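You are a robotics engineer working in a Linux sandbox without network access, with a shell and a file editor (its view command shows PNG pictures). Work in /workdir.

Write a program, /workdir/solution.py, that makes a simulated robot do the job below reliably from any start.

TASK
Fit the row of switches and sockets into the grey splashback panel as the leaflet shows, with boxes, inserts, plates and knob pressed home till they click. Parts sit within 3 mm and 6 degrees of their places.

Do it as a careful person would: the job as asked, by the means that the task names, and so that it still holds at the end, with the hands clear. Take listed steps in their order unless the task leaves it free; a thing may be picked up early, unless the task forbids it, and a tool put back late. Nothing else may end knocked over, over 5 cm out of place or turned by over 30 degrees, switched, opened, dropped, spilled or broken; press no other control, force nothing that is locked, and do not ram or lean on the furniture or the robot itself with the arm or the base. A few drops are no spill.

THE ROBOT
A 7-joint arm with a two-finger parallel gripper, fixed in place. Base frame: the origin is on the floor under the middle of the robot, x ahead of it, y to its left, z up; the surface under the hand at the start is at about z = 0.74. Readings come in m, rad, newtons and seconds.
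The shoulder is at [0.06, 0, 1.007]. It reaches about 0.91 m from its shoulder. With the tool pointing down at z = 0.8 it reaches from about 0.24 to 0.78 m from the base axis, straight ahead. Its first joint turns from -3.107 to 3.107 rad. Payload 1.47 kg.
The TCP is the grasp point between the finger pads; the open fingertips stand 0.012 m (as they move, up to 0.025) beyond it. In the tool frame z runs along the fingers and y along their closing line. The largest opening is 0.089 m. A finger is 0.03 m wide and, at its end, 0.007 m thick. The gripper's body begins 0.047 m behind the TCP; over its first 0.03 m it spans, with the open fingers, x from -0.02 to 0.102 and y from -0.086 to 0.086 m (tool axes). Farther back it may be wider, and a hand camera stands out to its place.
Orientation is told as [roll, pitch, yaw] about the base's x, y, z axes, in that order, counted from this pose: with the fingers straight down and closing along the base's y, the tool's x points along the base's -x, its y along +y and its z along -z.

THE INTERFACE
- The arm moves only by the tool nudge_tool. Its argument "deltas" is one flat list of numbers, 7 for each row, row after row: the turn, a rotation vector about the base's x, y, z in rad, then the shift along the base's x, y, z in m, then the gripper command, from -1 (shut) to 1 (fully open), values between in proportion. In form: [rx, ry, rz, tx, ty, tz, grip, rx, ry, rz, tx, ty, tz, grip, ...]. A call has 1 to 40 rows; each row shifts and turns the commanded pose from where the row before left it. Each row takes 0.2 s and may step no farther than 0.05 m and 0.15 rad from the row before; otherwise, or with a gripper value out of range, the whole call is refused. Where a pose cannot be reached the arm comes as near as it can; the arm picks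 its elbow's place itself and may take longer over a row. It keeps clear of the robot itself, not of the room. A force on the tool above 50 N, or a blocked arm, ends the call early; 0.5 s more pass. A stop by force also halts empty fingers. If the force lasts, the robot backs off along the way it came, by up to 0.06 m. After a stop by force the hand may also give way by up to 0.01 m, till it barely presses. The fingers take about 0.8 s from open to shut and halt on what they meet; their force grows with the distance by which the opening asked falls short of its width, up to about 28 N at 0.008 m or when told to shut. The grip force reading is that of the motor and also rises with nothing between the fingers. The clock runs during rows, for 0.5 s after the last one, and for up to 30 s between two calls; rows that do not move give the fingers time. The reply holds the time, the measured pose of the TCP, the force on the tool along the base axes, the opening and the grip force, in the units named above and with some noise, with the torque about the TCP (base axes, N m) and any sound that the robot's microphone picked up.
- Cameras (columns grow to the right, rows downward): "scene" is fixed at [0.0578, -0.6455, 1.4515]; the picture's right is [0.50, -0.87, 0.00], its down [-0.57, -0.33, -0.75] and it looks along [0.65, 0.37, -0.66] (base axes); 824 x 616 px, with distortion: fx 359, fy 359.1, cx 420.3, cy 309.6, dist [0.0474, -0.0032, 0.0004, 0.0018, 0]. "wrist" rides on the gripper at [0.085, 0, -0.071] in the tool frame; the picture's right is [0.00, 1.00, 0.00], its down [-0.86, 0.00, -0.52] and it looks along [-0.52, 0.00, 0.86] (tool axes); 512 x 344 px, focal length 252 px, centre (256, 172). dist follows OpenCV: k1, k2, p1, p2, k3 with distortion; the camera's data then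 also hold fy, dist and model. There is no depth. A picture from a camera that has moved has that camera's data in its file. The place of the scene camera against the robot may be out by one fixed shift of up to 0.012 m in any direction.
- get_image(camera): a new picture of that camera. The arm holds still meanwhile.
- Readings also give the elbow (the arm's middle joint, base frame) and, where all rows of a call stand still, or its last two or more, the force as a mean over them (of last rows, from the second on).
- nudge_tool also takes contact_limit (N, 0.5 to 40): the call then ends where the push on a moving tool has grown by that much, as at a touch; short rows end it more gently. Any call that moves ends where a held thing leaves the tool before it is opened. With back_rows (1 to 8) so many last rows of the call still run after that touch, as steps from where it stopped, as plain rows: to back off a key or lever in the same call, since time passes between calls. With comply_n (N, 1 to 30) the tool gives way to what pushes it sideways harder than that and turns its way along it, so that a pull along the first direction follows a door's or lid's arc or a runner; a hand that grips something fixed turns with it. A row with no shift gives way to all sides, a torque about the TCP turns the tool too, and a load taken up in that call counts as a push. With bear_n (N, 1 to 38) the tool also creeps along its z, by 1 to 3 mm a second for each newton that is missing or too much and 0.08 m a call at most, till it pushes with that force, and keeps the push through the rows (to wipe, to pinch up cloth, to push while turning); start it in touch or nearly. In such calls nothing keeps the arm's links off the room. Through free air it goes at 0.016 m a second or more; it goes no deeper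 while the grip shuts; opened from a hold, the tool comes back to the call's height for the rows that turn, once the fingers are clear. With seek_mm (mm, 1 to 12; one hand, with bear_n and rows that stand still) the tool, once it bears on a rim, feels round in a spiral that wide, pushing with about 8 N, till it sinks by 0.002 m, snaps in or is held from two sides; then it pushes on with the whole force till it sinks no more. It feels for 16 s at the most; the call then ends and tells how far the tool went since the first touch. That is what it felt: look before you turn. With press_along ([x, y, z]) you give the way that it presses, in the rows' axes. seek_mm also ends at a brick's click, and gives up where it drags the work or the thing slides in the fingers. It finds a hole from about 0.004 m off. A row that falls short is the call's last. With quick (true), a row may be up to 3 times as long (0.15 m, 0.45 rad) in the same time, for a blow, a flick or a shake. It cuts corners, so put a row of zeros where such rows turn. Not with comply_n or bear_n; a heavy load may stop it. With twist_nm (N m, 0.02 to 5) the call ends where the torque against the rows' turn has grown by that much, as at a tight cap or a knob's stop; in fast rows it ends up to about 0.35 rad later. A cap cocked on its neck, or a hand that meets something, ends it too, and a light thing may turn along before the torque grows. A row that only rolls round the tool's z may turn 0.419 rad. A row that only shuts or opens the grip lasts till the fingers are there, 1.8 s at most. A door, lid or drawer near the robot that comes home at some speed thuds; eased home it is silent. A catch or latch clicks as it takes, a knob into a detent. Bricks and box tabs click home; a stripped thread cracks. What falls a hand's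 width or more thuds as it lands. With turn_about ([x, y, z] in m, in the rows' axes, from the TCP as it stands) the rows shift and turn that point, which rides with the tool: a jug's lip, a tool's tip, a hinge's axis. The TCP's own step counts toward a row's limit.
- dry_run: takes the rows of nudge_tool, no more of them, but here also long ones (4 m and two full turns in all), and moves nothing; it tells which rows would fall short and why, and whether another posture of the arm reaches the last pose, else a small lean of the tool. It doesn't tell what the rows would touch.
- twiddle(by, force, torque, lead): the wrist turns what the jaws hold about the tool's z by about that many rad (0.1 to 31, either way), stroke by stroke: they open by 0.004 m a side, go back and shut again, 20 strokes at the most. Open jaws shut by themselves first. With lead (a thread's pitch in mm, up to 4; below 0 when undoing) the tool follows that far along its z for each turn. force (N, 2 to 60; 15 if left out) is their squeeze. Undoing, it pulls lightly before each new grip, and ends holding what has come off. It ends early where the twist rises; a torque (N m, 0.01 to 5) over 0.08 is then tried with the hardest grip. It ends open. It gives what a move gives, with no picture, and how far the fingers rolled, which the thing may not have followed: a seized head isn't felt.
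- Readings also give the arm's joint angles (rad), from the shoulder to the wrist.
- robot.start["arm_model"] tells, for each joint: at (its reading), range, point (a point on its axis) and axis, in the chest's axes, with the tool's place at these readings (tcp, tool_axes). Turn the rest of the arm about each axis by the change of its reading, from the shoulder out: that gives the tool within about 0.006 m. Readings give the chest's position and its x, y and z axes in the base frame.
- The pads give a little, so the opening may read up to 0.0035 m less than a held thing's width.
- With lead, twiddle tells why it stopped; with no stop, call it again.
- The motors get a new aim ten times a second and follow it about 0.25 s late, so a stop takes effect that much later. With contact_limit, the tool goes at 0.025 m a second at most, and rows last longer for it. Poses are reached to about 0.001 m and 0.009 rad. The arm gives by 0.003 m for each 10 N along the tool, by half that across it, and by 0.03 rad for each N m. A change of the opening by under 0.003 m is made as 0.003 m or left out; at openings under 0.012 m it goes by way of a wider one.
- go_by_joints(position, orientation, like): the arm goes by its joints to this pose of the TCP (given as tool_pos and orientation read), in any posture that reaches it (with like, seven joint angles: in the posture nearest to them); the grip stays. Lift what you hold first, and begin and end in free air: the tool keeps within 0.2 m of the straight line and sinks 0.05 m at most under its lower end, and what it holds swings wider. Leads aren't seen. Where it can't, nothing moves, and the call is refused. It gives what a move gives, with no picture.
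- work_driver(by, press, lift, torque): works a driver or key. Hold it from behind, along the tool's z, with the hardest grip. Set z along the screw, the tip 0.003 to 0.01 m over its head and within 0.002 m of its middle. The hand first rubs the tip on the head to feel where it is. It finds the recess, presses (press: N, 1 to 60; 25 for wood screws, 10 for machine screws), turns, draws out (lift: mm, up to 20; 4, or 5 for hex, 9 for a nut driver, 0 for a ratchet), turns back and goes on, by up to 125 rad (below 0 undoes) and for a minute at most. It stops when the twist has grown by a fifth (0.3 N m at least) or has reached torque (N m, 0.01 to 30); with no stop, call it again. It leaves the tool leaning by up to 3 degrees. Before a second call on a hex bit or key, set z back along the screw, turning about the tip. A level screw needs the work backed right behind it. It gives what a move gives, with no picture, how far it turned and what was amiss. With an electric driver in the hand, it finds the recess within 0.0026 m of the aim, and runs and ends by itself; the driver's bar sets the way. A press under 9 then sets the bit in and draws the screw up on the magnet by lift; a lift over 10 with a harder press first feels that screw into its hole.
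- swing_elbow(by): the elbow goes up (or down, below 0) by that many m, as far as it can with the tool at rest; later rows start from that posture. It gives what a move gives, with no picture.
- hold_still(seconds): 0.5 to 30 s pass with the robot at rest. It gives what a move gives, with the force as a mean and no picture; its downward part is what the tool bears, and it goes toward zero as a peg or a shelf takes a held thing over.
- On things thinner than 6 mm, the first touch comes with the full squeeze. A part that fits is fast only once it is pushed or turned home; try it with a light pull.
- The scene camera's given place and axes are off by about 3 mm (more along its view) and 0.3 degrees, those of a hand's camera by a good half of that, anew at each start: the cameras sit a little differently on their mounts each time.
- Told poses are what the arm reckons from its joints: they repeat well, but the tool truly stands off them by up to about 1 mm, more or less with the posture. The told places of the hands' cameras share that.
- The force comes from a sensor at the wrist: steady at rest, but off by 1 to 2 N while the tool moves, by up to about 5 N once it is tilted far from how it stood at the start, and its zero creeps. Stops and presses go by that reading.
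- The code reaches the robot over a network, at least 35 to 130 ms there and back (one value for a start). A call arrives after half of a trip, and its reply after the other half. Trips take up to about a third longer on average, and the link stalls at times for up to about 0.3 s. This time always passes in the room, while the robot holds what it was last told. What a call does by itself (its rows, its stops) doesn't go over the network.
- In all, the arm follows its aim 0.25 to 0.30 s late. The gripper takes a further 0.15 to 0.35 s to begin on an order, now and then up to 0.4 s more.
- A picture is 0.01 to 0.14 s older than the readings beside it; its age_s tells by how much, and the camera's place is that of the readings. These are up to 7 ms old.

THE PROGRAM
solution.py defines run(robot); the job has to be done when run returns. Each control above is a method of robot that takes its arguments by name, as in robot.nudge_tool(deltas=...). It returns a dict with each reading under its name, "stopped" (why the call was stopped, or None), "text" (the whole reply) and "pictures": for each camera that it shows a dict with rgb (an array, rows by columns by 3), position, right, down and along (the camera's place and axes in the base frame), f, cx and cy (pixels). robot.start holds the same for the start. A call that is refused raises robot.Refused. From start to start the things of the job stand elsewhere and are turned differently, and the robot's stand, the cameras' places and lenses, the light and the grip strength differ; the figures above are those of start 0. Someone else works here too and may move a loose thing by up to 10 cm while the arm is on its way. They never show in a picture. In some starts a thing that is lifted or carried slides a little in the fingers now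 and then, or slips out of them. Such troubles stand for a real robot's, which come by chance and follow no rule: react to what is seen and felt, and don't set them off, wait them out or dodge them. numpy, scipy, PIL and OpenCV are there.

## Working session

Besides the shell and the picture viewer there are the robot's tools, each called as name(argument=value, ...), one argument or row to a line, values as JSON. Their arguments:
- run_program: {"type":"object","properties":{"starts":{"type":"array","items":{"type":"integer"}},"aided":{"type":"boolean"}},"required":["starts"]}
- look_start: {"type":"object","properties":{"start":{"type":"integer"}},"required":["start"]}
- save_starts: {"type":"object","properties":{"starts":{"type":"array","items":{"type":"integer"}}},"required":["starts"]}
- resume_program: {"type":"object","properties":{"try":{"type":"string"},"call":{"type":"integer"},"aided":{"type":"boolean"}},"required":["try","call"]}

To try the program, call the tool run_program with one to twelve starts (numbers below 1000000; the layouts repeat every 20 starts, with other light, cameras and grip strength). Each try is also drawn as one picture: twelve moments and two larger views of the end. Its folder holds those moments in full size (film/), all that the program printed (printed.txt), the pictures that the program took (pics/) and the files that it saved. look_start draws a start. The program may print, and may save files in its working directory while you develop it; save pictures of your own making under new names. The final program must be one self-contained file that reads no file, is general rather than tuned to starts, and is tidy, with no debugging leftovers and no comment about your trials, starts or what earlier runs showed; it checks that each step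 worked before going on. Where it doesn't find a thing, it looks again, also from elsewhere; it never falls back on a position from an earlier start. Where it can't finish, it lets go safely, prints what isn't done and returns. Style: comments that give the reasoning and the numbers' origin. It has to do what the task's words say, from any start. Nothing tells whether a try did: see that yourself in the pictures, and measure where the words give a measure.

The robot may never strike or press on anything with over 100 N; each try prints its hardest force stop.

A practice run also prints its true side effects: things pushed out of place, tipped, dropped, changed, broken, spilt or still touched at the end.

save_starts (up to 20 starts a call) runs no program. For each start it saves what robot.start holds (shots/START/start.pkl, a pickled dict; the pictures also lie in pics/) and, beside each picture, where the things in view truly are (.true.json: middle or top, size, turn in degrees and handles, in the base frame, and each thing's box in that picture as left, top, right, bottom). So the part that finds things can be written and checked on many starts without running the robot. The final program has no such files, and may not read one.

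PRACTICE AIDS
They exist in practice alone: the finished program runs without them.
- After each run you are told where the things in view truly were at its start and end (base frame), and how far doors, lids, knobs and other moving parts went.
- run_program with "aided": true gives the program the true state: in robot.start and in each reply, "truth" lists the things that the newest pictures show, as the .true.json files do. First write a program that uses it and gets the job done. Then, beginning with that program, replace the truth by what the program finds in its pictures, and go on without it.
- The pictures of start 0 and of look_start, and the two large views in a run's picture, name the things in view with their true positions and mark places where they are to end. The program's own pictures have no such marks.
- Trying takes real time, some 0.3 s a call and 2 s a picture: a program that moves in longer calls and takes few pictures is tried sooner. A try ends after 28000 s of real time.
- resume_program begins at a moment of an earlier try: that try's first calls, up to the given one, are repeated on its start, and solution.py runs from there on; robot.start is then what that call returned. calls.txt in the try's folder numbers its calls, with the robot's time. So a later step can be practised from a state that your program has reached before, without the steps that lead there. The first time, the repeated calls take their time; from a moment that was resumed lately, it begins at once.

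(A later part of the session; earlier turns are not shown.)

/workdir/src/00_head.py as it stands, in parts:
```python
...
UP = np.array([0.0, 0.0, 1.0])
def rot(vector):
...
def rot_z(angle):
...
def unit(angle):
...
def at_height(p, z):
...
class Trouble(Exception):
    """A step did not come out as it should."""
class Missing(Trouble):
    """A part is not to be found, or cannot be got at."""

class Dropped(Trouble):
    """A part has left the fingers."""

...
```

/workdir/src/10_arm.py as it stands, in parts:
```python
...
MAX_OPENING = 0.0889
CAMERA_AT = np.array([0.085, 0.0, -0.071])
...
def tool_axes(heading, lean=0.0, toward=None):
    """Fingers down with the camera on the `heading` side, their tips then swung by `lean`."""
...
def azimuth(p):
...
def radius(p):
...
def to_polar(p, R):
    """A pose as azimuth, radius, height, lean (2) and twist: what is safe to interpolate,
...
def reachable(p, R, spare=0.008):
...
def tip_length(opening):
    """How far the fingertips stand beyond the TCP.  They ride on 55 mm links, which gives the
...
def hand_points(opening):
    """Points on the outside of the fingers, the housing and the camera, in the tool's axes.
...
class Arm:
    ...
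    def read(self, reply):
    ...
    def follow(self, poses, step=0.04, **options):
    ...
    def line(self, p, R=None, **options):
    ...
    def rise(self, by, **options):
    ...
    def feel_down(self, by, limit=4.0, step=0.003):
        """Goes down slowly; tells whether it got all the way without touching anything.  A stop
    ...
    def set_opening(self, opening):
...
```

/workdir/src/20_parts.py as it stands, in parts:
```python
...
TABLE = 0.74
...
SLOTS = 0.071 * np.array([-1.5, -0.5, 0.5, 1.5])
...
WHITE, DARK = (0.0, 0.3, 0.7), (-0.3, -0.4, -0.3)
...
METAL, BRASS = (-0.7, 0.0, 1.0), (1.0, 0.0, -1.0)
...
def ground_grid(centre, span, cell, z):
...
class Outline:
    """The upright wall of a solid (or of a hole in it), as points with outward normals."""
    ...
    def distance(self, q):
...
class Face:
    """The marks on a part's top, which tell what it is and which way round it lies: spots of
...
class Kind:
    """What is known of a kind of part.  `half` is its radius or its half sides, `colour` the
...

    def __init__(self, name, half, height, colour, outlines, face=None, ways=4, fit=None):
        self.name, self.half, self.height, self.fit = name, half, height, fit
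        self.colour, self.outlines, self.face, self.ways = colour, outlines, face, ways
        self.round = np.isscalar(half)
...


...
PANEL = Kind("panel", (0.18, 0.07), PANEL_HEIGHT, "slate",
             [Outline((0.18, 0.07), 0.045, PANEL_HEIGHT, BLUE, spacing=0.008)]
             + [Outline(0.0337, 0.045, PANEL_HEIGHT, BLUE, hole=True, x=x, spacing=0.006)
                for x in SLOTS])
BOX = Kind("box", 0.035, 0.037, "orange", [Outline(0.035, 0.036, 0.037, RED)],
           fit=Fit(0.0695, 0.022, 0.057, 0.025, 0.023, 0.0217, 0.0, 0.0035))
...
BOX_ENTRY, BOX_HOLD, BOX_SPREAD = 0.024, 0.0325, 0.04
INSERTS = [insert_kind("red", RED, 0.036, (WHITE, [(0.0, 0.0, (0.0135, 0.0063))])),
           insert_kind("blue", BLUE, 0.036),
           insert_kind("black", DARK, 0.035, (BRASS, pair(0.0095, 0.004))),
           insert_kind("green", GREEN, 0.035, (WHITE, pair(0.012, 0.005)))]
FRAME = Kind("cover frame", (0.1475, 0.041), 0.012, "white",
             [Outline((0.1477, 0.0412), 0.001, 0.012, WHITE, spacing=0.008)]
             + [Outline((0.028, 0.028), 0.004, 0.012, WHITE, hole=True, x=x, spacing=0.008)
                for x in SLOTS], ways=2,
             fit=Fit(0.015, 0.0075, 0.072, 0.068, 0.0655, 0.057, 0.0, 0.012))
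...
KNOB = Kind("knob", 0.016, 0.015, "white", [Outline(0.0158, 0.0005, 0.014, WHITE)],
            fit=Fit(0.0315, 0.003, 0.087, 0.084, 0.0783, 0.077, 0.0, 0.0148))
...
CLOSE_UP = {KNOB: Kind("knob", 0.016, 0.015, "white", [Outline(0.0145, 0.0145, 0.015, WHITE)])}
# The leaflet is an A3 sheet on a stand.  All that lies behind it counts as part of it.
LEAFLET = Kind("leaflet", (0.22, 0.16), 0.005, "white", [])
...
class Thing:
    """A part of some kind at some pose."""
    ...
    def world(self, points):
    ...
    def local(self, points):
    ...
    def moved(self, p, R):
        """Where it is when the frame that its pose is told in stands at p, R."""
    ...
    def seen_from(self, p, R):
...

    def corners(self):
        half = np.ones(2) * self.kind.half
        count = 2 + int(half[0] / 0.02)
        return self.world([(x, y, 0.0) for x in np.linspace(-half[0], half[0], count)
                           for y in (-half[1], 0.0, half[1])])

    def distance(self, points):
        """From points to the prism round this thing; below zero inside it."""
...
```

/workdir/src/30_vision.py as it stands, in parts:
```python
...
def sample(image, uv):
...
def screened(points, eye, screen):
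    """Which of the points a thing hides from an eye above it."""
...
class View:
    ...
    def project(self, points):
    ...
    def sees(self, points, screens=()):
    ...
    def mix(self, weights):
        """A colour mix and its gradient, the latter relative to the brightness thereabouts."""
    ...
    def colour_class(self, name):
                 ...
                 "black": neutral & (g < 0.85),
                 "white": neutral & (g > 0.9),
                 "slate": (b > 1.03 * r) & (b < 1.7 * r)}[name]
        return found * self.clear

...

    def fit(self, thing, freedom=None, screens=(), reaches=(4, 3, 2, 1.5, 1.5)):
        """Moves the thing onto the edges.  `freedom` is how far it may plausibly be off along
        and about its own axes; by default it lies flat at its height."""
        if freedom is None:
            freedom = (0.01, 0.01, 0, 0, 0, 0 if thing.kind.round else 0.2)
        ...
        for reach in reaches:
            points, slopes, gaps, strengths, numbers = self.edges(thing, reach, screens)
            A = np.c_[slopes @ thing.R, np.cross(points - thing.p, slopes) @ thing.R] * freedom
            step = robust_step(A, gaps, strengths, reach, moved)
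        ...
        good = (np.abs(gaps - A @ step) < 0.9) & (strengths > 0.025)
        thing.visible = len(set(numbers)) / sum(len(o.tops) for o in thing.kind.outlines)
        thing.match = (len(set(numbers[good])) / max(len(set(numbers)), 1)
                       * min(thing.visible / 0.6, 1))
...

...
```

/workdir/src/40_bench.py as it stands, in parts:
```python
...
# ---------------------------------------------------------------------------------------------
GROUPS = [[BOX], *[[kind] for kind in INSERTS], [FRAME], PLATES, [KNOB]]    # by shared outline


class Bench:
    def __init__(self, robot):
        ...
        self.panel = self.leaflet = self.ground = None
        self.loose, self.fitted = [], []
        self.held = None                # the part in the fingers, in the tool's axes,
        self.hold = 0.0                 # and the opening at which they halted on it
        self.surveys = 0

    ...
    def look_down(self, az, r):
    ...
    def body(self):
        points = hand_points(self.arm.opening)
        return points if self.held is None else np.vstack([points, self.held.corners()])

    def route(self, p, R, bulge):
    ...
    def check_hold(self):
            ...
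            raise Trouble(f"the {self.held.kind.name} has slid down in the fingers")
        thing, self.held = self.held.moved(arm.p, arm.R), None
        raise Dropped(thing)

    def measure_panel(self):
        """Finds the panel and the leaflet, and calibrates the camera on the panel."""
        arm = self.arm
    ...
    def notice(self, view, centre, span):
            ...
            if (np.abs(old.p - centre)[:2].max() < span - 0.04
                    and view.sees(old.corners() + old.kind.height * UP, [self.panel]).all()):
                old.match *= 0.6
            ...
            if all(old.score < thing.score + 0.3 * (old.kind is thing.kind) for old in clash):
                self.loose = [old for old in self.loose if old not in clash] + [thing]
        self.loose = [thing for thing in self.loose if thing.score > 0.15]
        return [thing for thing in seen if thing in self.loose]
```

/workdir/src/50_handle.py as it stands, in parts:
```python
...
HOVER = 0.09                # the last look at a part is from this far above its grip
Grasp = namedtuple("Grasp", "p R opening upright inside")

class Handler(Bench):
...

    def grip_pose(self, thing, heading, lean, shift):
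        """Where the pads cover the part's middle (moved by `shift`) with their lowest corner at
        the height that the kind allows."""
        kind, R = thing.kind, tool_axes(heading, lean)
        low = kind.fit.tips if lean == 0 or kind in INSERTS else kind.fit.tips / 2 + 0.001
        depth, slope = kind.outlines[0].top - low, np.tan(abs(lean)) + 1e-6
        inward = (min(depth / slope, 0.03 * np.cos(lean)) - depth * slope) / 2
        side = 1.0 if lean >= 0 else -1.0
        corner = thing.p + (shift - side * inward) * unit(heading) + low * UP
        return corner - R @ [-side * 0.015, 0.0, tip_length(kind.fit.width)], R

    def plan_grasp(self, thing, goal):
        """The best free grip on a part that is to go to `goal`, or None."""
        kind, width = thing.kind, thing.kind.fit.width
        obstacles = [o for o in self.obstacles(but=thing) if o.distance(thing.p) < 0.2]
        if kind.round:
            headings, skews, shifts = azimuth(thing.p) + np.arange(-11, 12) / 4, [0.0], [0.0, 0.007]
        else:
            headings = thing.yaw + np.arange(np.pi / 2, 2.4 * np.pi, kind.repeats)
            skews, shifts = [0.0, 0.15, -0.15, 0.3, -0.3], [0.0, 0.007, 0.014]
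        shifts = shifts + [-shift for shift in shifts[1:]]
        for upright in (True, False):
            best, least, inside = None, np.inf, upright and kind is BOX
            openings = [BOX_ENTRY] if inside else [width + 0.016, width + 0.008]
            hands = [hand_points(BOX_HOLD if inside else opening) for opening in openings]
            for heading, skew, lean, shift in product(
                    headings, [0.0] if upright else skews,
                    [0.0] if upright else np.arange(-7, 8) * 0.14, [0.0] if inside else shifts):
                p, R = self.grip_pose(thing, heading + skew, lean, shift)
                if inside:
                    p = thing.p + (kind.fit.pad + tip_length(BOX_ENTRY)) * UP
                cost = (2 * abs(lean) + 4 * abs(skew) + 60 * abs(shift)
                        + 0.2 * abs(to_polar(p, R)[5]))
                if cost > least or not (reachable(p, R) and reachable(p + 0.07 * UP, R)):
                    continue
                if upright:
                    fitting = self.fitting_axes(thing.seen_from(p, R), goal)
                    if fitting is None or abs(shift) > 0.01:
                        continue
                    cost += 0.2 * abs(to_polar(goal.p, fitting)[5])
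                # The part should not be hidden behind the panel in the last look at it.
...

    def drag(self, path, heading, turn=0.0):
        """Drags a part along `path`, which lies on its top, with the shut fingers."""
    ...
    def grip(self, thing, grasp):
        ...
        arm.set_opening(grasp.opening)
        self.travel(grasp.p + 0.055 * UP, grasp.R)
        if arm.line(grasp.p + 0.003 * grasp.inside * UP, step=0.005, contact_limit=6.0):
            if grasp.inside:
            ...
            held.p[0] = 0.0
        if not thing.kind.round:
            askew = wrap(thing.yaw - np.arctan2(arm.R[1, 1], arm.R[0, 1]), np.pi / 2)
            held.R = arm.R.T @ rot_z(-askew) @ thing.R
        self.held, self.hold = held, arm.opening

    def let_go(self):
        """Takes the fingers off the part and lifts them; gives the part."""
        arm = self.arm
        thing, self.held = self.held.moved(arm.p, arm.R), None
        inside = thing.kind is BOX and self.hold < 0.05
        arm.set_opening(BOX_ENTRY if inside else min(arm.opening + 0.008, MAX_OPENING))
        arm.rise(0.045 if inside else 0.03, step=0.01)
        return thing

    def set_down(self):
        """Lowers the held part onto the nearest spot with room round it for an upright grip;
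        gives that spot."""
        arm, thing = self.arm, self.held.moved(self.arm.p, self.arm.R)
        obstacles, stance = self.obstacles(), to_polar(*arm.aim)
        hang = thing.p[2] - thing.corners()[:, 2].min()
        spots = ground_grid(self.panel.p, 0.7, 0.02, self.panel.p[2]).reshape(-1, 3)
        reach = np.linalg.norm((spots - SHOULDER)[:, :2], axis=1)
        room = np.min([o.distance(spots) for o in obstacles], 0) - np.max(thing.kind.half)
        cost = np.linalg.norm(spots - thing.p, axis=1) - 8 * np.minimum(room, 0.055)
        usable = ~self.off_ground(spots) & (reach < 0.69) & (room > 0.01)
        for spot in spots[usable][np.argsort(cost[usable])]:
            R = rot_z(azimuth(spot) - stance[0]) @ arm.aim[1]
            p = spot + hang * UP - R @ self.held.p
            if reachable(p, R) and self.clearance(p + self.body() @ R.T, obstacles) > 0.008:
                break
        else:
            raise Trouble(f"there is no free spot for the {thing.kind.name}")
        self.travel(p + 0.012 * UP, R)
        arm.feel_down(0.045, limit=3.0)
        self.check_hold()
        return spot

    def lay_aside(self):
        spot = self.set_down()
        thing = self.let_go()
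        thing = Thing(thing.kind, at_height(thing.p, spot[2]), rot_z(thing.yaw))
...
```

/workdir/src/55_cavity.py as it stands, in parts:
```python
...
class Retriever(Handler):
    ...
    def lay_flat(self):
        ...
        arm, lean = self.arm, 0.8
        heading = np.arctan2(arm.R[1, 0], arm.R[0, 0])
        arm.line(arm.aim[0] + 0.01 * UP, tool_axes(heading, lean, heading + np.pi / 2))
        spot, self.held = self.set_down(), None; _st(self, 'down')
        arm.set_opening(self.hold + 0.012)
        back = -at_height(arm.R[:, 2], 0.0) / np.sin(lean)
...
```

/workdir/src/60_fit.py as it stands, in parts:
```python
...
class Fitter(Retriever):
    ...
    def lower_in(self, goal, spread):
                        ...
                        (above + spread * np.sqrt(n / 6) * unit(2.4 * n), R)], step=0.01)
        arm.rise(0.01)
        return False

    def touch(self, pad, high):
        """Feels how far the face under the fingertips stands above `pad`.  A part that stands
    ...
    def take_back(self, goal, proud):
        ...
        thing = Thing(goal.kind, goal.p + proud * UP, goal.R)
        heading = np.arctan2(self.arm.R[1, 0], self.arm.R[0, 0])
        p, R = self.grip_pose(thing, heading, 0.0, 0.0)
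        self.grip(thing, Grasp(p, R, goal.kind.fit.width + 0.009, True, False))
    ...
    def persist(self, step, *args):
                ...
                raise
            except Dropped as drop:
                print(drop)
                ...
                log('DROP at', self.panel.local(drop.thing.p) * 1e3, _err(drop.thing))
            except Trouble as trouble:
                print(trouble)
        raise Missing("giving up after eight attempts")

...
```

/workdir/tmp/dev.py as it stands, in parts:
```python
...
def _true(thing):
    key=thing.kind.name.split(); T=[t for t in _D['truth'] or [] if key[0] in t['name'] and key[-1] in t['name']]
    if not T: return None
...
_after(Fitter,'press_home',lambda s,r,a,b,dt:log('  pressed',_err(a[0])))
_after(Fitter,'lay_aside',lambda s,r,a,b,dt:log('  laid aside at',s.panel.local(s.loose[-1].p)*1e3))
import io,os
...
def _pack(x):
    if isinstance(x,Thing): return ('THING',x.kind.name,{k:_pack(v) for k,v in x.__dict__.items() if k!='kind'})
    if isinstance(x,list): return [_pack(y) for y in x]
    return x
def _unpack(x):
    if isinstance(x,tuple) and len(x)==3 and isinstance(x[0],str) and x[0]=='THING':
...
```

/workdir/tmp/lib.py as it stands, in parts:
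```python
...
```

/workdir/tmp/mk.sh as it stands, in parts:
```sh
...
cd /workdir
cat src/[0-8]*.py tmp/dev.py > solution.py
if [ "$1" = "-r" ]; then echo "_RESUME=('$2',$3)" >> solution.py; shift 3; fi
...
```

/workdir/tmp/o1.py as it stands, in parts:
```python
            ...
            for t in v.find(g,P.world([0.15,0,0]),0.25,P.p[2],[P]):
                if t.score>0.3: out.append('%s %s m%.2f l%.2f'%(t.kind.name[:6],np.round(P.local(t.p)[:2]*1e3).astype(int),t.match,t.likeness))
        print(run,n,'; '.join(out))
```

View /workdir/tmp/pp.png

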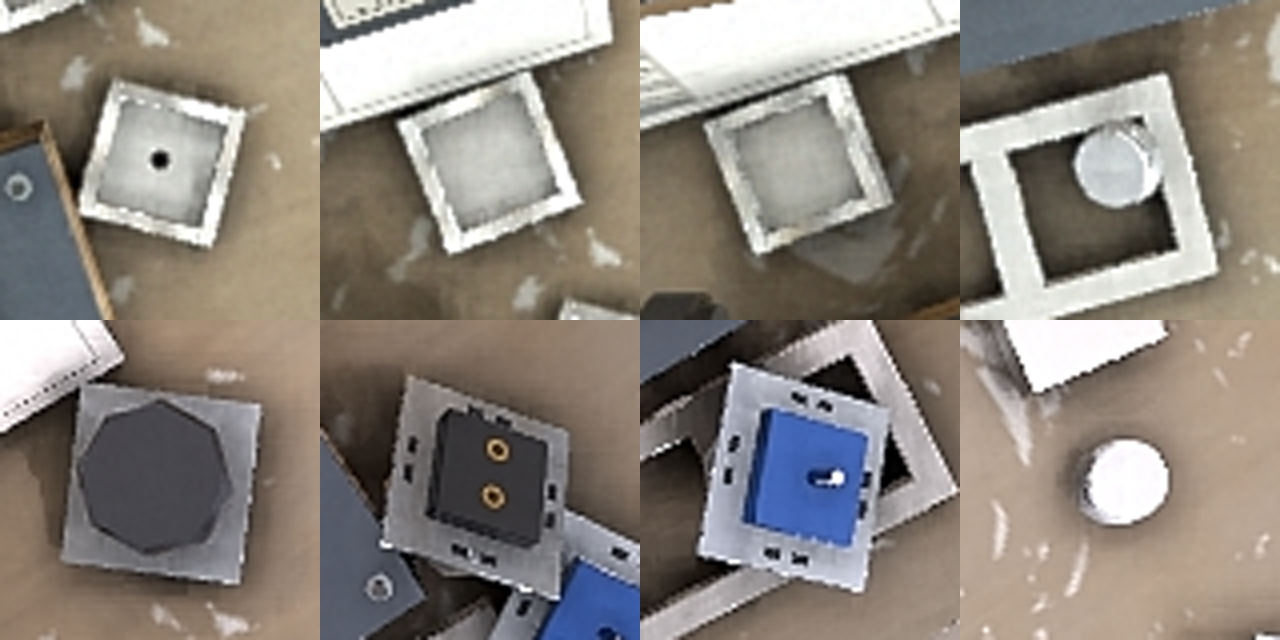

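```bash
cd /workdir; cp -r src tmp/src_0102a; python3 - <<'E'
p='src/20_parts.py'; s=open(p).read()
s=s.replace('''# The leaflet is an A3 sheet''','''

def face_down(kind, width, outlines, colour="white", face=None):
    """How a part looks and is gripped after a fall has turned it over."""
    return Kind("upturned " + kind.name, kind.half, outlines[0].top, colour, outlines, face,
                fit=kind.fit._replace(width=width, tips=0.003))


# An insert then shows its dark body and is gripped by its metal plate; a plate shows its hollow.
FACE_DOWN = {
    **{kind: face_down(kind, 0.07, [Outline(0.0265, 0.0115, 0.036, DARK),
                                    Outline((0.0349, 0.0349), 0.01, 0.0114, METAL)], "black")
       for kind in INSERTS},
    **{kind: face_down(kind, 0.055, [Outline((0.0274, 0.0274), 0.0005, top, WHITE)],
                       face=Face((0.0255, 0.0255), top, DARK, [(0.0, 0.0, (0.022, 0.022))]))
       for kind in PLATES for top in [kind.outlines[0].top]},
    FRAME: face_down(FRAME, 0.015, [FRAME.outlines[0]] + [
        Outline((0.028, 0.028), 0.0, 0.003, WHITE, hole=True, x=x, spacing=0.008) for x in SLOTS])}
# The leaflet is an A3 sheet''')
open(p,'w').write(s)
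p='src/30_vision.py'; s=open(p).read()
s=s.replace('''    def fit(self, thing, freedom=None, screens=(), reaches=(4, 3, 2, 1.5, 1.5)):
        """Moves the thing onto the edges.  `freedom` is how far it may plausibly be off along
        and about its own axes; by default it lies flat at its height."""
''','''    def fit(self, thing, freedom=None, screens=(), reaches=(4, 3, 2, 1.5, 1.5), others=()):
        """Moves the thing onto the edges of this view and any `others`.  `freedom` is how far it
        may plausibly be off along and about its own axes; by default it lies flat at its height."""
''')
s=s.replace('''            points, slopes, gaps, strengths, numbers = self.edges(thing, reach, screens)
            A = np.c_[slopes @ thing.R,''','''            found = [view.edges(thing, reach, screens) for view in (self, *others)]
            points, slopes, gaps, strengths, _ = map(np.concatenate, zip(*found))
            numbers = np.concatenate([edges[4] + i / len(found) for i, edges in enumerate(found)])
            A = np.c_[slopes @ thing.R,''')
s=s.replace('''        thing.visible = len(set(numbers)) / sum(len(o.tops) for o in thing.kind.outlines)
''','''        thing.visible = len(set(numbers)) / sum(len(o.tops) * len(found) for o in thing.kind.outlines)
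''')
s=s.replace('''                 "white": neutral & (g > 0.9),
''','''                 "white": neutral & (g > 0.9),
                 "grey": neutral,
''')
open(p,'w').write(s)
E
cat > src/37_stray.py <<'E'


def rough_poses(views, kind, centre, obstacles):
    """Poses at any slant, within 0.2 m of `centre`, in which a part's colours end at its outlines
    in all views.  Many random poses each climb toward that, looking closer step by step."""
    rng, top = np.random.default_rng(0), kind.outlines[0].top * UP
    colours = [kind.colour if o.mix is not METAL else "grey" for o in kind.outlines]
    points, normals = (np.vstack([getattr(o, name)[::2] for o in kind.outlines])
                       for name in ("tops", "normals"))
    colour_of = np.concatenate([[c == kind.colour] * len(o.tops[::2])
                                for c, o in zip(colours, kind.outlines)]).astype(int)
    images = [np.dstack([view.colour_class("grey"), view.colour_class(kind.colour)]) for view in views]

    def blurred(width):
        return [cv2.GaussianBlur(image, (0, 0), width) for image in images]

    def allowed(p, R):
        lowest = (p + np.einsum("nij,kj->kni", R, Thing(kind, -top, np.eye(3)).corners() * [0.7, 0.7, 1]))
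        return ((R[:, 2, 2] > 0.1) & (lowest[..., 2].min(0) > TABLE - 0.004)
                & (np.min([o.distance(p - 0.004 * UP) for o in obstacles], 0) > -0.002))

    def scores(p, R, maps, margin):
        total = 0.0
        for view, image in zip(views, maps):
            inside, outside = (
                sample(image, view.project(p[:, None] + np.einsum(
                    "nij,kj->nki", R, points - top + way * margin * normals)))[:, np.arange(len(points)), colour_of]
                for way in (-1, 1))
            total = total + (inside * (1 - outside)).mean(1)
        return total * allowed(p, R)

    p = at_height(centre, TABLE) + rng.uniform([-0.2, -0.2, 0.005], [0.2, 0.2, 0.11], (150000, 3))
    p = p[np.min([o.distance(p) for o in obstacles], 0) > 0.002]
    stands_out = np.min([sample(near[..., 1] - far[..., 1], view.project(p))
                         for view, near, far in zip(views, blurred(4), blurred(25))], 0)
    p = np.repeat(p[np.argsort(-stands_out)[:600]], 8, 0)
    R = (Rotation.from_rotvec(rng.normal(0, [0.5, 0.5, 0], p.shape))
         * Rotation.from_rotvec(rng.uniform(-np.pi, np.pi, (len(p), 1)) * UP)).as_matrix()
    arm = np.max(kind.half)
    for margin, count in ((0.009, 600), (0.006, 250), (0.004, 80), (0.0025, 30)):
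        maps = blurred(400 * margin)
        score = scores(p, R, maps, margin)
        keep = np.argsort(-score)[:count]
        p, R, score = p[keep], R[keep], score[keep]
        for _ in range(6000 // count if count > 100 else 60):
            size = margin * rng.uniform(0.1, 0.7, (count, 1))
            q = p + size * rng.normal(size=p.shape)
            A = R @ rot(size * rng.normal(size=p.shape) / [0.03, arm, arm])
            new = scores(q, A, maps, margin)
            better = new > score
            p[better], R[better], score[better] = q[better], A[better], new[better]
    order = np.argsort(-score)
    log('   rough', kind.name, score[order[:3]] / len(views))
    return [Thing(kind, q - A @ top, A) for q, A in zip(p[order], R[order])]


def find_stray(views, kind, centre, obstacles, screens):
    """The part of this kind that has fallen near `centre`, either side up, or None."""
    things = []
    for shape in filter(None, (kind, FACE_DOWN.get(kind))):
        for rough in rough_poses(views, shape, centre, obstacles)[:8]:
            for freedom in (0.004, 0.002):
                views[0].fit(rough, [freedom] * 3 + [30 * freedom] * 3, screens, others=views[1:])
            rough.likeness = max(
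                view.likeness(Thing(shape, rough.p, rough.R @ rot_z(quarter * np.pi / 2)), screens)
                for view in views for quarter in range(4 // shape.ways if shape.face else 1))
            things.append(rough)
        b = max(things[-8:], key=lambda t: t.score); log('   fine', shape.name, 'm%.2f l%.2f' % (b.match, b.likeness), b.p * 1e3, 'tilt %.0f' % np.degrees(np.arccos(b.R[2, 2])))
    best = max(things, key=lambda thing: thing.score)
    return best if best.score > 0.35 else None
E
cat > tmp/o2.py <<'E'
exec(open('/workdir/tmp/o1.py').read().split("if __name__")[0])
import re,time
_KINDS={k.name:k for k in [BOX,FRAME,KNOB,PANEL,LEAFLET,*INSERTS,*PLATES]}
def _unpack(x):
    if isinstance(x,tuple) and len(x)==3 and isinstance(x[0],str) and x[0]=='THING':
        t=Thing(_KINDS[x[1]],np.zeros(3),np.eye(3)); t.__dict__.update({k:_unpack(v) for k,v in x[2].items()}); return t
    if isinstance(x,list): return [_unpack(y) for y in x]
    return x
def cases(runs):
    for run in runs:
        D=glob.glob('/workdir/runs/%s*'%run)[0]; L=open(D+'/log.txt').read()
        for m in re.finditer(r'OUTCOME (.*?) from \[(.*?)\] BAD.*\n(?:.*\n)*?.*PICS (\d+)\n.*SNAP (\d+)',L):
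            j=Bench.__new__(Bench); j.__dict__.update({k:_unpack(v) for k,v in pickle.load(open(D+'/s_%04d.pkl'%int(m.group(4)),'rb'))[0].items()})
            dv=[view_of(pic(run,int(m.group(3))+i)) for i in range(3)]; kind=_KINDS[m.group(1)]; key=kind.name.split()
            tr=[t for d in dv for t in d[0]['truth'] or [] if key[0] in t['name'] and key[-1] in t['name']]
            yield run,int(m.group(3)),j,kind,j.panel.world(np.array([float(x) for x in m.group(2).split()])/1e3),[d[1] for d in dv],tr[0] if tr else None
def tile(v,t,c):
    im=v.picture['rgb'][...,::-1].copy(); u=v.project(c if t is None else t.p).astype(int); s=110 if t is not None and np.max(t.kind.half)>0.1 else 55
    M=np.array([[110/s,0,110-110/s*u[0]],[0,110/s,110-110/s*u[1]]],float); im=cv2.warpAffine(im,M,(220,220),flags=cv2.INTER_CUBIC)
    if t is not None:
        for o in t.kind.outlines:
            for q in v.project(t.world(o.tops)): cv2.circle(im,tuple(np.round(M@np.r_[q,1]).astype(int).tolist()),1,(255,0,255) if 'upt' in t.kind.name else (0,255,0),-1)
    return im
if __name__=='__main__':
    if len(sys.argv)>2: log=print
    tiles=[]
    for run,n,j,kind,c,views,tr in cases(sys.argv[1].split(',')):
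        j.loose=[t for t in j.loose if t.kind is not kind and t.score>0.6]; t0=time.time()
        t=find_stray(views,kind,c,j.obstacles(),[j.panel])
        if t is None: print(run,n,kind.name,'NONE')
        else: print(run,n,t.kind.name,'m%.2f l%.2f'%(t.match,t.likeness),'tilt %.0f'%np.degrees(np.arccos(t.R[2,2])),'true',tr and (tr['tilt'],np.round((tr['centre']-t.world([0,0,t.kind.height/2]))*1e3)),'%.0fs'%(time.time()-t0))
        tiles.append(tile(views[1],t,at_height(c,0.74)))
    while len(tiles)%5: tiles.append(tiles[0]*0)
    cv2.imwrite('/workdir/tmp/pp.png',np.vstack([np.hstack(tiles[i:i+5]) for i in range(0,len(tiles),5)]))
E
python3 tmp/o2.py 088,089,090
```

```text
088 5 blue insert m0.96 l1.00 tilt 1 true (0, array([ 1., -0.,  0.])) 3s
088 20 dimmer plate m1.00 l0.98 tilt 1 true (0, array([ 1., -0., -0.])) 2s
088 39 cover frame m0.85 l1.00 tilt 3 true (2, array([1., 0., 1.])) 5s
088 50 knob m0.64 l0.99 tilt 54 true (87, array([1., 4., 1.])) 1s
089 7 upturned dimmer plate m0.96 l0.55 tilt 24 true (156, array([ 0.,  1., -0.])) 2s
089 14 upturned aerial plate m0.77 l0.54 tilt 1 true (180, array([ 40., 150.,  -0.])) 2s
089 19 knob m0.47 l1.00 tilt 15 true (26, array([-149.,  115.,    1.])) 1s
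089 28 upturned socket plate m0.97 l0.51 tilt 2 true None 2s
089 33 upturned cover frame m0.84 l1.00 tilt 15 true None 5s
089 38 rocker plate m0.92 l0.80 tilt 5 true None 2s
090 20 upturned red insert m0.77 l1.00 tilt 0 true (180, array([-0.,  0., -2.])) 3s
090 33 black insert m0.88 l0.94 tilt 35 true (34, array([-0.,  0., -1.])) 3s
090 40 blue insert m0.92 l1.00 tilt 26 true (25, array([-0., -0., -1.])) 3s
090 51 green insert m0.97 l0.99 tilt 16 true (15, array([ 0., -0., -1.])) 3s
```

View /workdir/tmp/pp.png

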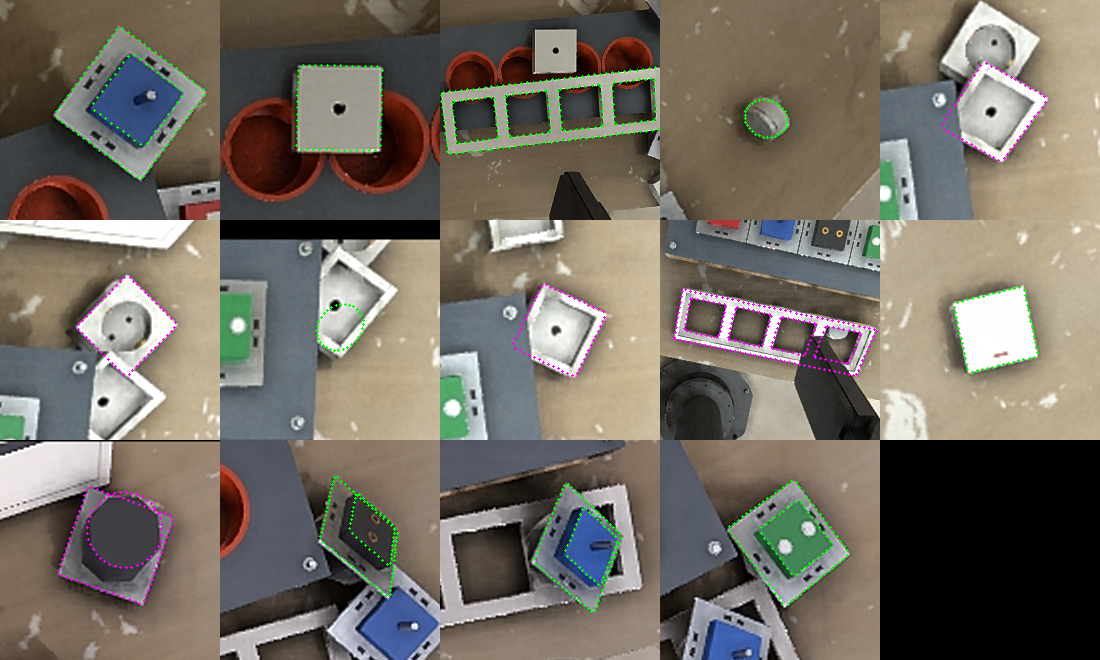

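```bash
cd /workdir; grep -h "approach #" runs/0{38,82}*/log.txt | grep -o "score [0-9.]*" | sort | uniq -c | head -12; python3 - <<'E'
p='src/20_parts.py'; s=open(p).read()
s=s.replace('''    def __init__(self, name, half, height, colour, outlines, face=None, ways=4, fit=None):
        self.name, self.half, self.height, self.fit = name, half, height, fit
''','''    def __init__(self, name, half, height, colour, outlines, face=None, ways=4, fit=None, of=None):
        self.name, self.half, self.height, self.fit = name, half, height, fit
        self.face_up, self.face_down = of or self, of is not None
''')
s=s.replace('''                fit=kind.fit._replace(width=width, tips=0.003))''','''                fit=kind.fit._replace(width=width, tips=0.003), of=kind)''')
s=s.replace('''    def corners(self):
        half = np.ones(2) * self.kind.half
        count = 2 + int(half[0] / 0.02)
        return self.world([(x, y, 0.0) for x in np.linspace(-half[0], half[0], count)
''','''    def corners(self, z=0.0):
        half = np.ones(2) * self.kind.half
        count = 2 + int(half[0] / 0.02)
        return self.world([(x, y, z) for x in np.linspace(-half[0], half[0], count)
''')
open(p,'w').write(s)

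p='src/40_bench.py'; s=open(p).read()
s=s.replace('''        self.loose, self.fitted = [], []
''','''        self.loose, self.fitted = [], []
        self.last_seen = {}             # for each kind, where to look first if it goes missing
''')
s=s.replace('''        points = hand_points(self.arm.opening)
        return points if self.held is None else np.vstack([points, self.held.corners()])
''','''        points, held = hand_points(self.arm.opening), self.held
        return np.vstack([points, held.corners(), held.corners(held.kind.height)]) if held else points
''')
s=s.replace('''        thing, self.held = self.held.moved(arm.p, arm.R), None
        raise Dropped(thing)
''','''        thing, self.held = self.held.moved(arm.p, arm.R), None
        self.last_seen[thing.kind.face_up] = thing.p
        arm.rise(0.03)
        raise Dropped(thing)
''')
s=s.replace("view.sees(old.corners() + old.kind.height * UP, [self.panel])","view.sees(old.corners(old.kind.height), [self.panel])")
s=s.replace('''                self.loose = [old for old in self.loose if old not in clash] + [thing]
''','''                self.loose = [old for old in self.loose if old not in clash] + [thing]
                if thing.score > SURE:
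                    self.last_seen[thing.kind] = thing.p
''')
s=s.replace('''[FRAME], PLATES, [KNOB]]    # by shared outline
''','''[FRAME], PLATES, [KNOB]]    # by shared outline
SURE = 0.7                  # paint splashes on the bench score up to 0.6, parts mostly over 0.8
''')
open(p,'w').write(s)

p='src/50_handle.py'; s=open(p).read()
old=s[s.index('    def grip_pose('):s.index('    def drag(')]
new='''    def grip_pose(self, thing, heading, lean, shift):
        """Where the pads cover the part's middle (moved by `shift`) with their lowest corner at
        the height that the kind allows.  Heading and lean count in the part's own axes."""
        kind, R = thing.kind, tool_axes(heading, lean)
        low = kind.fit.tips if lean == 0 or kind in INSERTS else kind.fit.tips / 2 + 0.001
        depth = kind.outlines[-1 if kind.face_down else 0].top - low
        slope, side = np.tan(abs(lean)) + 1e-6, 1.0 if lean >= 0 else -1.0
        inward = (min(depth / slope, 0.03 * np.cos(lean)) - depth * slope) / 2
        corner = (shift - side * inward) * unit(heading) + low * UP
        return thing.world(corner - R @ [-side * 0.015, 0.0, tip_length(kind.fit.width)]), thing.R @ R

    def plan_grasp(self, thing, goal=None):
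        """The best free grip on a part, or None; without a `goal`, one just to move it."""
        kind, width = thing.kind, thing.kind.fit.width
        obstacles = [o for o in self.obstacles(but=thing) if o.distance(thing.p) < 0.25]
        if kind.round:
            headings = azimuth(thing.p) - thing.yaw + np.arange(-11, 12) / 4
            skews, shifts = [0.0], [0.0, 0.007]
        else:
            headings = np.arange(np.pi / 2, 2.4 * np.pi, kind.repeats)
            skews, shifts = [0.0, 0.15, -0.15, 0.3, -0.3], [0.0, 0.007, 0.014]
        shifts = shifts + [-shift for shift in shifts[1:]]
        for upright in (True, False) if goal else (False,):
            best, least, inside = None, np.inf, upright and kind is BOX
            openings = [BOX_ENTRY] if inside else [width + 0.016, width + 0.008]
            hands = [hand_points(BOX_HOLD if inside else opening) for opening in openings]
            for heading, skew, lean, shift in product(
                    headings, [0.0] if upright else skews,
                    [0.0] if upright else np.arange(-5, 8) * 0.14, [0.0] if inside else shifts):
                p, R = self.grip_pose(thing, heading + skew, lean, shift)
                if inside:
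                    p = thing.p + (kind.fit.pad + tip_length(BOX_ENTRY)) * UP
                cost = (2 * np.arccos(min(-R[2, 2], 1.0)) + 4 * abs(skew) + 60 * abs(shift)
                        + 0.2 * abs(to_polar(p, R)[5]) + 4 * (kind.face_down and lean > TURNING))
                if cost > least or not (reachable(p, R) and reachable(p + 0.07 * UP, R)):
                    continue
                if upright:
                    fitting = self.fitting_axes(thing.seen_from(p, R), goal)
                    if fitting is None or abs(shift) > 0.01:
                        continue
                    cost += 0.2 * abs(to_polar(goal.p, fitting)[5])
                if goal:    # the part should not be hidden behind the panel in the last look at it
                    cost += 1.5 * np.mean(screened(thing.corners(), p + HOVER * UP + R @ CAMERA_AT,
                                                   self.panel))
                for opening, hand in zip(openings, hands):
                    points = p + hand @ R.T
                    room = min([0.012] + [o.distance(points).min() for o in obstacles])
                    total = cost + 120 * (0.012 - room) + 75 * (openings[0] - opening)
                    if (room > 0.002 and total < least and points[:, 2].min() > TABLE - 0.004
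                            and points[-40:, 2].min() > TABLE + 0.012):
                        best, least = Grasp(p, R, opening, upright, inside), total
            if best:
                return best
        return None

'''
s=s.replace(old,new)
s=s.replace('''Grasp = namedtuple(''','''TURNING = -0.5              # gripped with this lean, camera down, a part can be stood on its edge
Grasp = namedtuple(''')
s=s.replace('''        self.travel(grasp.p + 0.055 * UP, grasp.R)
''','''        self.travel(grasp.p + 0.055 * (UP - grasp.R[2, 1] * grasp.R[:, 1]), grasp.R)
''')
old=s[s.index('        if not thing.kind.round:\n            askew'):]
new='''        if not thing.kind.round:
            side = max(*held.R.T[:2], *-held.R.T[:2], key=lambda axis: axis[1])
            held.R = rot(np.cross(side, [0.0, 1.0, 0.0])) @ held.R
        self.held, self.hold = held, arm.opening

    def let_go(self):
        """Takes the fingers off the part and draws them back; gives the part."""
        arm = self.arm
        thing, self.held = self.held.moved(arm.p, arm.R), None
        inside = thing.kind is BOX and self.hold < 0.05
        arm.set_opening(BOX_ENTRY if inside else min(arm.opening + 0.008, MAX_OPENING))
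        arm.line(arm.aim[0] - (0.045 if inside else 0.03) * arm.aim[1][:, 2], step=0.01)
        return thing

    def set_down(self, stances):
        """Lowers the held part onto the nearest spot with room round it for an upright grip, and
        gives that spot.  `stances` are the tool's axes to choose from, as if straight ahead."""
        arm, held, obstacles, body = self.arm, self.held, self.obstacles(), self.body()
        half, here = np.ones(2) * held.kind.half, held.moved(arm.p, arm.R).p
        spine = (half[0] - half[1]) * np.linspace(-1, 1, 7)[:, None]    # for the long frame
        spots = ground_grid(self.panel.p, 0.7, 0.02, self.panel.p[2]).reshape(-1, 3)
        options = [(spot, rot_z(azimuth(spot)) @ stance) for spot in spots[~self.off_ground(spots)]
                   if radius(spot) < 0.69 for stance in stances]
        lines = np.array([spot + spine * at_height(R[:, 1], 0.0) for spot, R in options])
        room = np.min([o.distance(lines) for o in obstacles], (0, 2)) - half[1]
        cost = (np.linalg.norm(lines[:, 3] - here, axis=1) - 8 * np.minimum(room, 0.055)
                + 0.001 * (np.arange(len(options)) % len(stances)))
        cost[(room < 0.01) | self.off_ground(lines[:, 1:-1]).any(1)] = np.inf
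        for i in np.argsort(cost)[:np.isfinite(cost).sum()]:
            spot, R = options[i]
            p = at_height(spot - R @ held.p, spot[2] - (body @ R[2]).min())
            if (reachable(p, R) and reachable(p + 0.07 * UP, R)
                    and self.clearance(p + body @ R.T, obstacles) > 0.008):
                break
        else:
            raise Trouble(f"there is no free spot for the {held.kind.name}")
        self.travel(p + 0.012 * UP, R)
        arm.feel_down(0.045, limit=3.0)
        self.check_hold()
        self.last_seen[held.kind.face_up] = spot
        return spot

    def lay_aside(self):
        """Puts the held part down level on a free spot.  One that is face down is stood on its
        edge instead, with the hand leaning sideways, and then pushed over onto its back."""
        arm, kind, up = self.arm, self.held.kind, self.held.R[:, 2]
        lean = np.arctan2(up[0], -up[2])
        turning = kind.face_down and lean < TURNING
        twists = (1.57, -1.57, 1.0, -1.0, 2.1, -2.1) if turning else (to_polar(*arm.aim)[5], 0.0)
        spot = self.set_down([tool_axes(twist, lean + turning * np.pi / 2) for twist in twists])
        thing = self.let_go()
        if turning:
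            heading = np.arctan2(arm.R[1, 2], arm.R[0, 2])      # that is where its face looks
            top = spot + (2 * np.min(kind.half) - 0.014 + tip_length(0.0)) * UP
            arm.rise(0.08)
            arm.set_opening(0.0)
            self.travel(top + 0.04 * unit(heading) + 0.06 * UP, tool_axes(heading))
            arm.follow([(top + way * unit(heading), arm.aim[1]) for way in (0.04, -0.05)],
                       step=0.008)
            arm.rise(0.04)
        elif not kind.face_down:
            self.take_as_found(Thing(kind, spot, rot_z(thing.yaw)))

    def take_as_found(self, thing):
        thing.match = thing.likeness = thing.visible = 1.0
        self.loose.append(thing)

    def rescue(self, kind, place):
        """Looks from three sides for a part that has fallen or been knocked near `place`.  If it
        does not lie face up on the bench, it is brought a step nearer to that."""
        self.arm.set_opening(MAX_OPENING)
        az, r = azimuth(place), radius(place)
        views = [self.look_down(az + aside / r, np.clip(r + out, 0.33, 0.68))
                 for aside, out in ((0.13, -0.1), (0.0, 0.03), (-0.13, -0.1))]
        for view in views:
            self.notice(view, place, 0.2)
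        known = [t for t in self.obstacles() if t not in self.loose
                 or (t.kind is not kind and t.score > SURE)]
        stray = find_stray(views, kind, place, known, [self.panel])
        log('rescue', kind.name, stray and (stray.kind.name, round(stray.score, 2), self.panel.local(stray.p) * 1e3, np.degrees(np.arccos(stray.R[2, 2])), _err(stray)))
        self.last_seen.pop(kind, None)
        if stray is None:
            return
        self.loose = [t for t in self.loose if t in known or stray.distance(t.p) > 0.01]
        if stray.kind is kind and stray.R[2, 2] > 0.99 and stray.p[2] < self.panel.p[2] + 0.004:
            self.take_as_found(Thing(kind, at_height(stray.p, self.panel.p[2]), rot_z(stray.yaw)))
            return
        self.last_seen[kind] = stray.p
        grasp = self.plan_grasp(stray)
        log('  grasp', grasp and (to_polar(grasp.p, grasp.R), grasp.opening * 1e3))
        if grasp is None:
            self.make_room(stray)
        else:
            self.grip(stray, grasp)
            self.lay_aside()

    def fetch(self, goal):
        """Ends with a part of the goal's kind in an upright grip."""
        kind, surveys = goal.kind, 0
        for _ in range(16):
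            candidates = self.candidates(kind)[:self.still_wanted(kind)]
            if kind in self.last_seen and not any(t.score > SURE for t in candidates):
                self.rescue(kind, self.last_seen[kind])
            elif candidates:
                # Of the boxes, take the one nearest to the robot: that makes room for the others.
                found = self.approach(min(candidates, key=lambda t: radius(t.p) - t.score), goal)
                if found:
                    self.grip(*found)
                    if found[1].upright:
                        return
                    self.lay_aside()
            elif surveys < 2:
                surveys += 1
                self.survey()
            else:
                break
        raise Missing(f"the {kind.name} is not to be found")


'''
s=s.replace(old,new)
open(p,'w').write(s)

p='src/55_cavity.py'; s=open(p).read()
old=s[s.index("        heading = np.arctan2(arm.R[1, 0], arm.R[0, 0])\n        arm.line(arm.aim[0] + 0.01"):s.index("        arm.set_opening(self.hold + 0.012)")]
s=s.replace(old,'''        arm.rise(0.01)
        spot = self.set_down([tool_axes(twist, lean, twist + np.pi / 2) for twist in (0.0, -0.6)])
        self.held = None; _st(self, 'down')
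''')
open(p,'w').write(s)
p='src/60_fit.py'; s=open(p).read()
s=s.replace('''        heading = np.arctan2(self.arm.R[1, 0], self.arm.R[0, 0])
''','''        heading = np.arctan2(self.arm.R[1, 0], self.arm.R[0, 0]) - goal.yaw
''')
old=s[s.index("            except Dropped as drop:"):s.index("            except Trouble as trouble:\n                print(trouble)\n        raise")]
s=s.replace(old,'')
open(p,'w').write(s)
p='src/40_bench.py'; s=open(p).read()
s=s.replace("        raise Dropped(thing)\n","        log('DROP at', self.panel.local(thing.p) * 1e3)\n        raise Trouble(f\"the {thing.kind.name} has slipped out of the fingers\")\n")
open(p,'w').write(s)
p='src/00_head.py'; s=open(p).read()
s=s[:s.index('class Dropped')]
open(p,'w').write(s)

p='src/37_stray.py'; s=open(p).read()
old=s[s.index('            rough.likeness = max('):s.index('            things.append(rough)')]
s=s.replace(old,'''            rough.likeness = likeness(rough, shape)
            if kind in PLATES and any(likeness(rough, other) > rough.likeness for other in PLATES):
                rough.likeness = 0.0
''')
s=s.replace('''    things = []
    for shape in filter''','''
    def likeness(thing, shape):
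        return max(view.likeness(Thing(shape, thing.p, thing.R @ rot_z(quarter * np.pi / 2)), screens)
                   for view in views for quarter in range(4 // shape.ways if shape.face else 1))

    things = []
    for shape in filter''')
open(p,'w').write(s)

p='tmp/dev.py'; s=open(p).read()
s=s.replace("_after(Fitter,'lay_aside',lambda s,r,a,b,dt:log('  laid aside at',s.panel.local(s.loose[-1].p)*1e3))","_after(Fitter,'set_down',lambda s,r,a,b,dt:log('  set down at',s.panel.local(r)*1e3,'polar',to_polar(s.arm.p,s.arm.R),'q',np.array(s.arm.reply['joint angles']),'F',s.arm.force))")
s=s.replace("key=thing.kind.name.split()","key=thing.kind.face_up.name.split()")
s=s.replace("_KINDS={k.name:k for k in [BOX,FRAME,KNOB,PANEL,LEAFLET,*INSERTS,*PLATES]}","_KINDS={k.name:k for k in [BOX,FRAME,KNOB,PANEL,LEAFLET,*INSERTS,*PLATES,*FACE_DOWN.values()]}")
s=s.replace("    if isinstance(x,list): return [_pack(y) for y in x]\n","    if isinstance(x,list): return [_pack(y) for y in x]\n    if isinstance(x,dict): return {k.name:v for k,v in x.items()}\n")
s=s.replace("    if isinstance(x,list): return [_unpack(y) for y in x]\n","    if isinstance(x,list): return [_unpack(y) for y in x]\n    if isinstance(x,dict): return {_KINDS[k]:v for k,v in x.items()}\n")
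open(p,'w').write(s)
E
cat > tmp/o3.py <<'E'
exec(open('/workdir/tmp/o2.py').read().split("if __name__")[0])
# profile of the tray
for run,n,j,kind,c,views,tr in cases(['089']):
    if n not in (7,28): continue
    j.loose=[t for t in j.loose if t.kind is not kind and t.score>0.6]
    t=find_stray(views,kind,c,j.obstacles(),[j.panel]); print(t and t.kind.name)
    T=t.kind.height
    for v in views:
        print(np.round([sample(v.mix(DARK)[0],v.project(t.world([(a*s*1e-3,b*1e-3,T)[::1] if k else (b*1e-3,a*s*1e-3,T) for k in (0,1) for s in (-1,1) for b in np.linspace(-a,a,7)*0.8]))).mean() for a in range(6,29,2)],2))
    for name,half,spots in (('full22',.0255,[(0,0,(.022,.022))]),('full21',.026,[(0,0,(.0205,.0205))]),('bars',.026,[(s*.018,0,(.003,.021)) for s in (-1,1)]+[(0,s*.018,(.021,.003)) for s in (-1,1)])):
        k=Kind('x',(.0275,.0275),T,'white',t.kind.outlines,Face((half,half),T,DARK,spots))
        print(name,[round(v.likeness(Thing(k,t.p,t.R),[j.panel]),2) for v in views])
E
python3 tmp/o3.py
```

```text
      3 score 0.75
      1 score 0.77
      1 score 0.78
      1 score 0.81
      4 score 0.84
      1 score 0.85
      1 score 0.86
      2 score 0.88
      1 score 0.89
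      1 score 0.90
     10 score 0.91
      1 score 0.92Traceback (most recent call last):
  File "/workdir/tmp/o3.py", line 1, in <module>
    exec(open('/workdir/tmp/o2.py').read().split("if __name__")[0])
    ~~~~^^^^^^^^^^^^^^^^^^^^^^^^^^^^^^^^^^^^^^^^^^^^^^^^^^^^^^^^^^^
  File "<string>", line 1
    exec(open('/workdir/tmp/o1.py').read().split("
                                                 ^
SyntaxError: unterminated string literal (detected at line 1)
```

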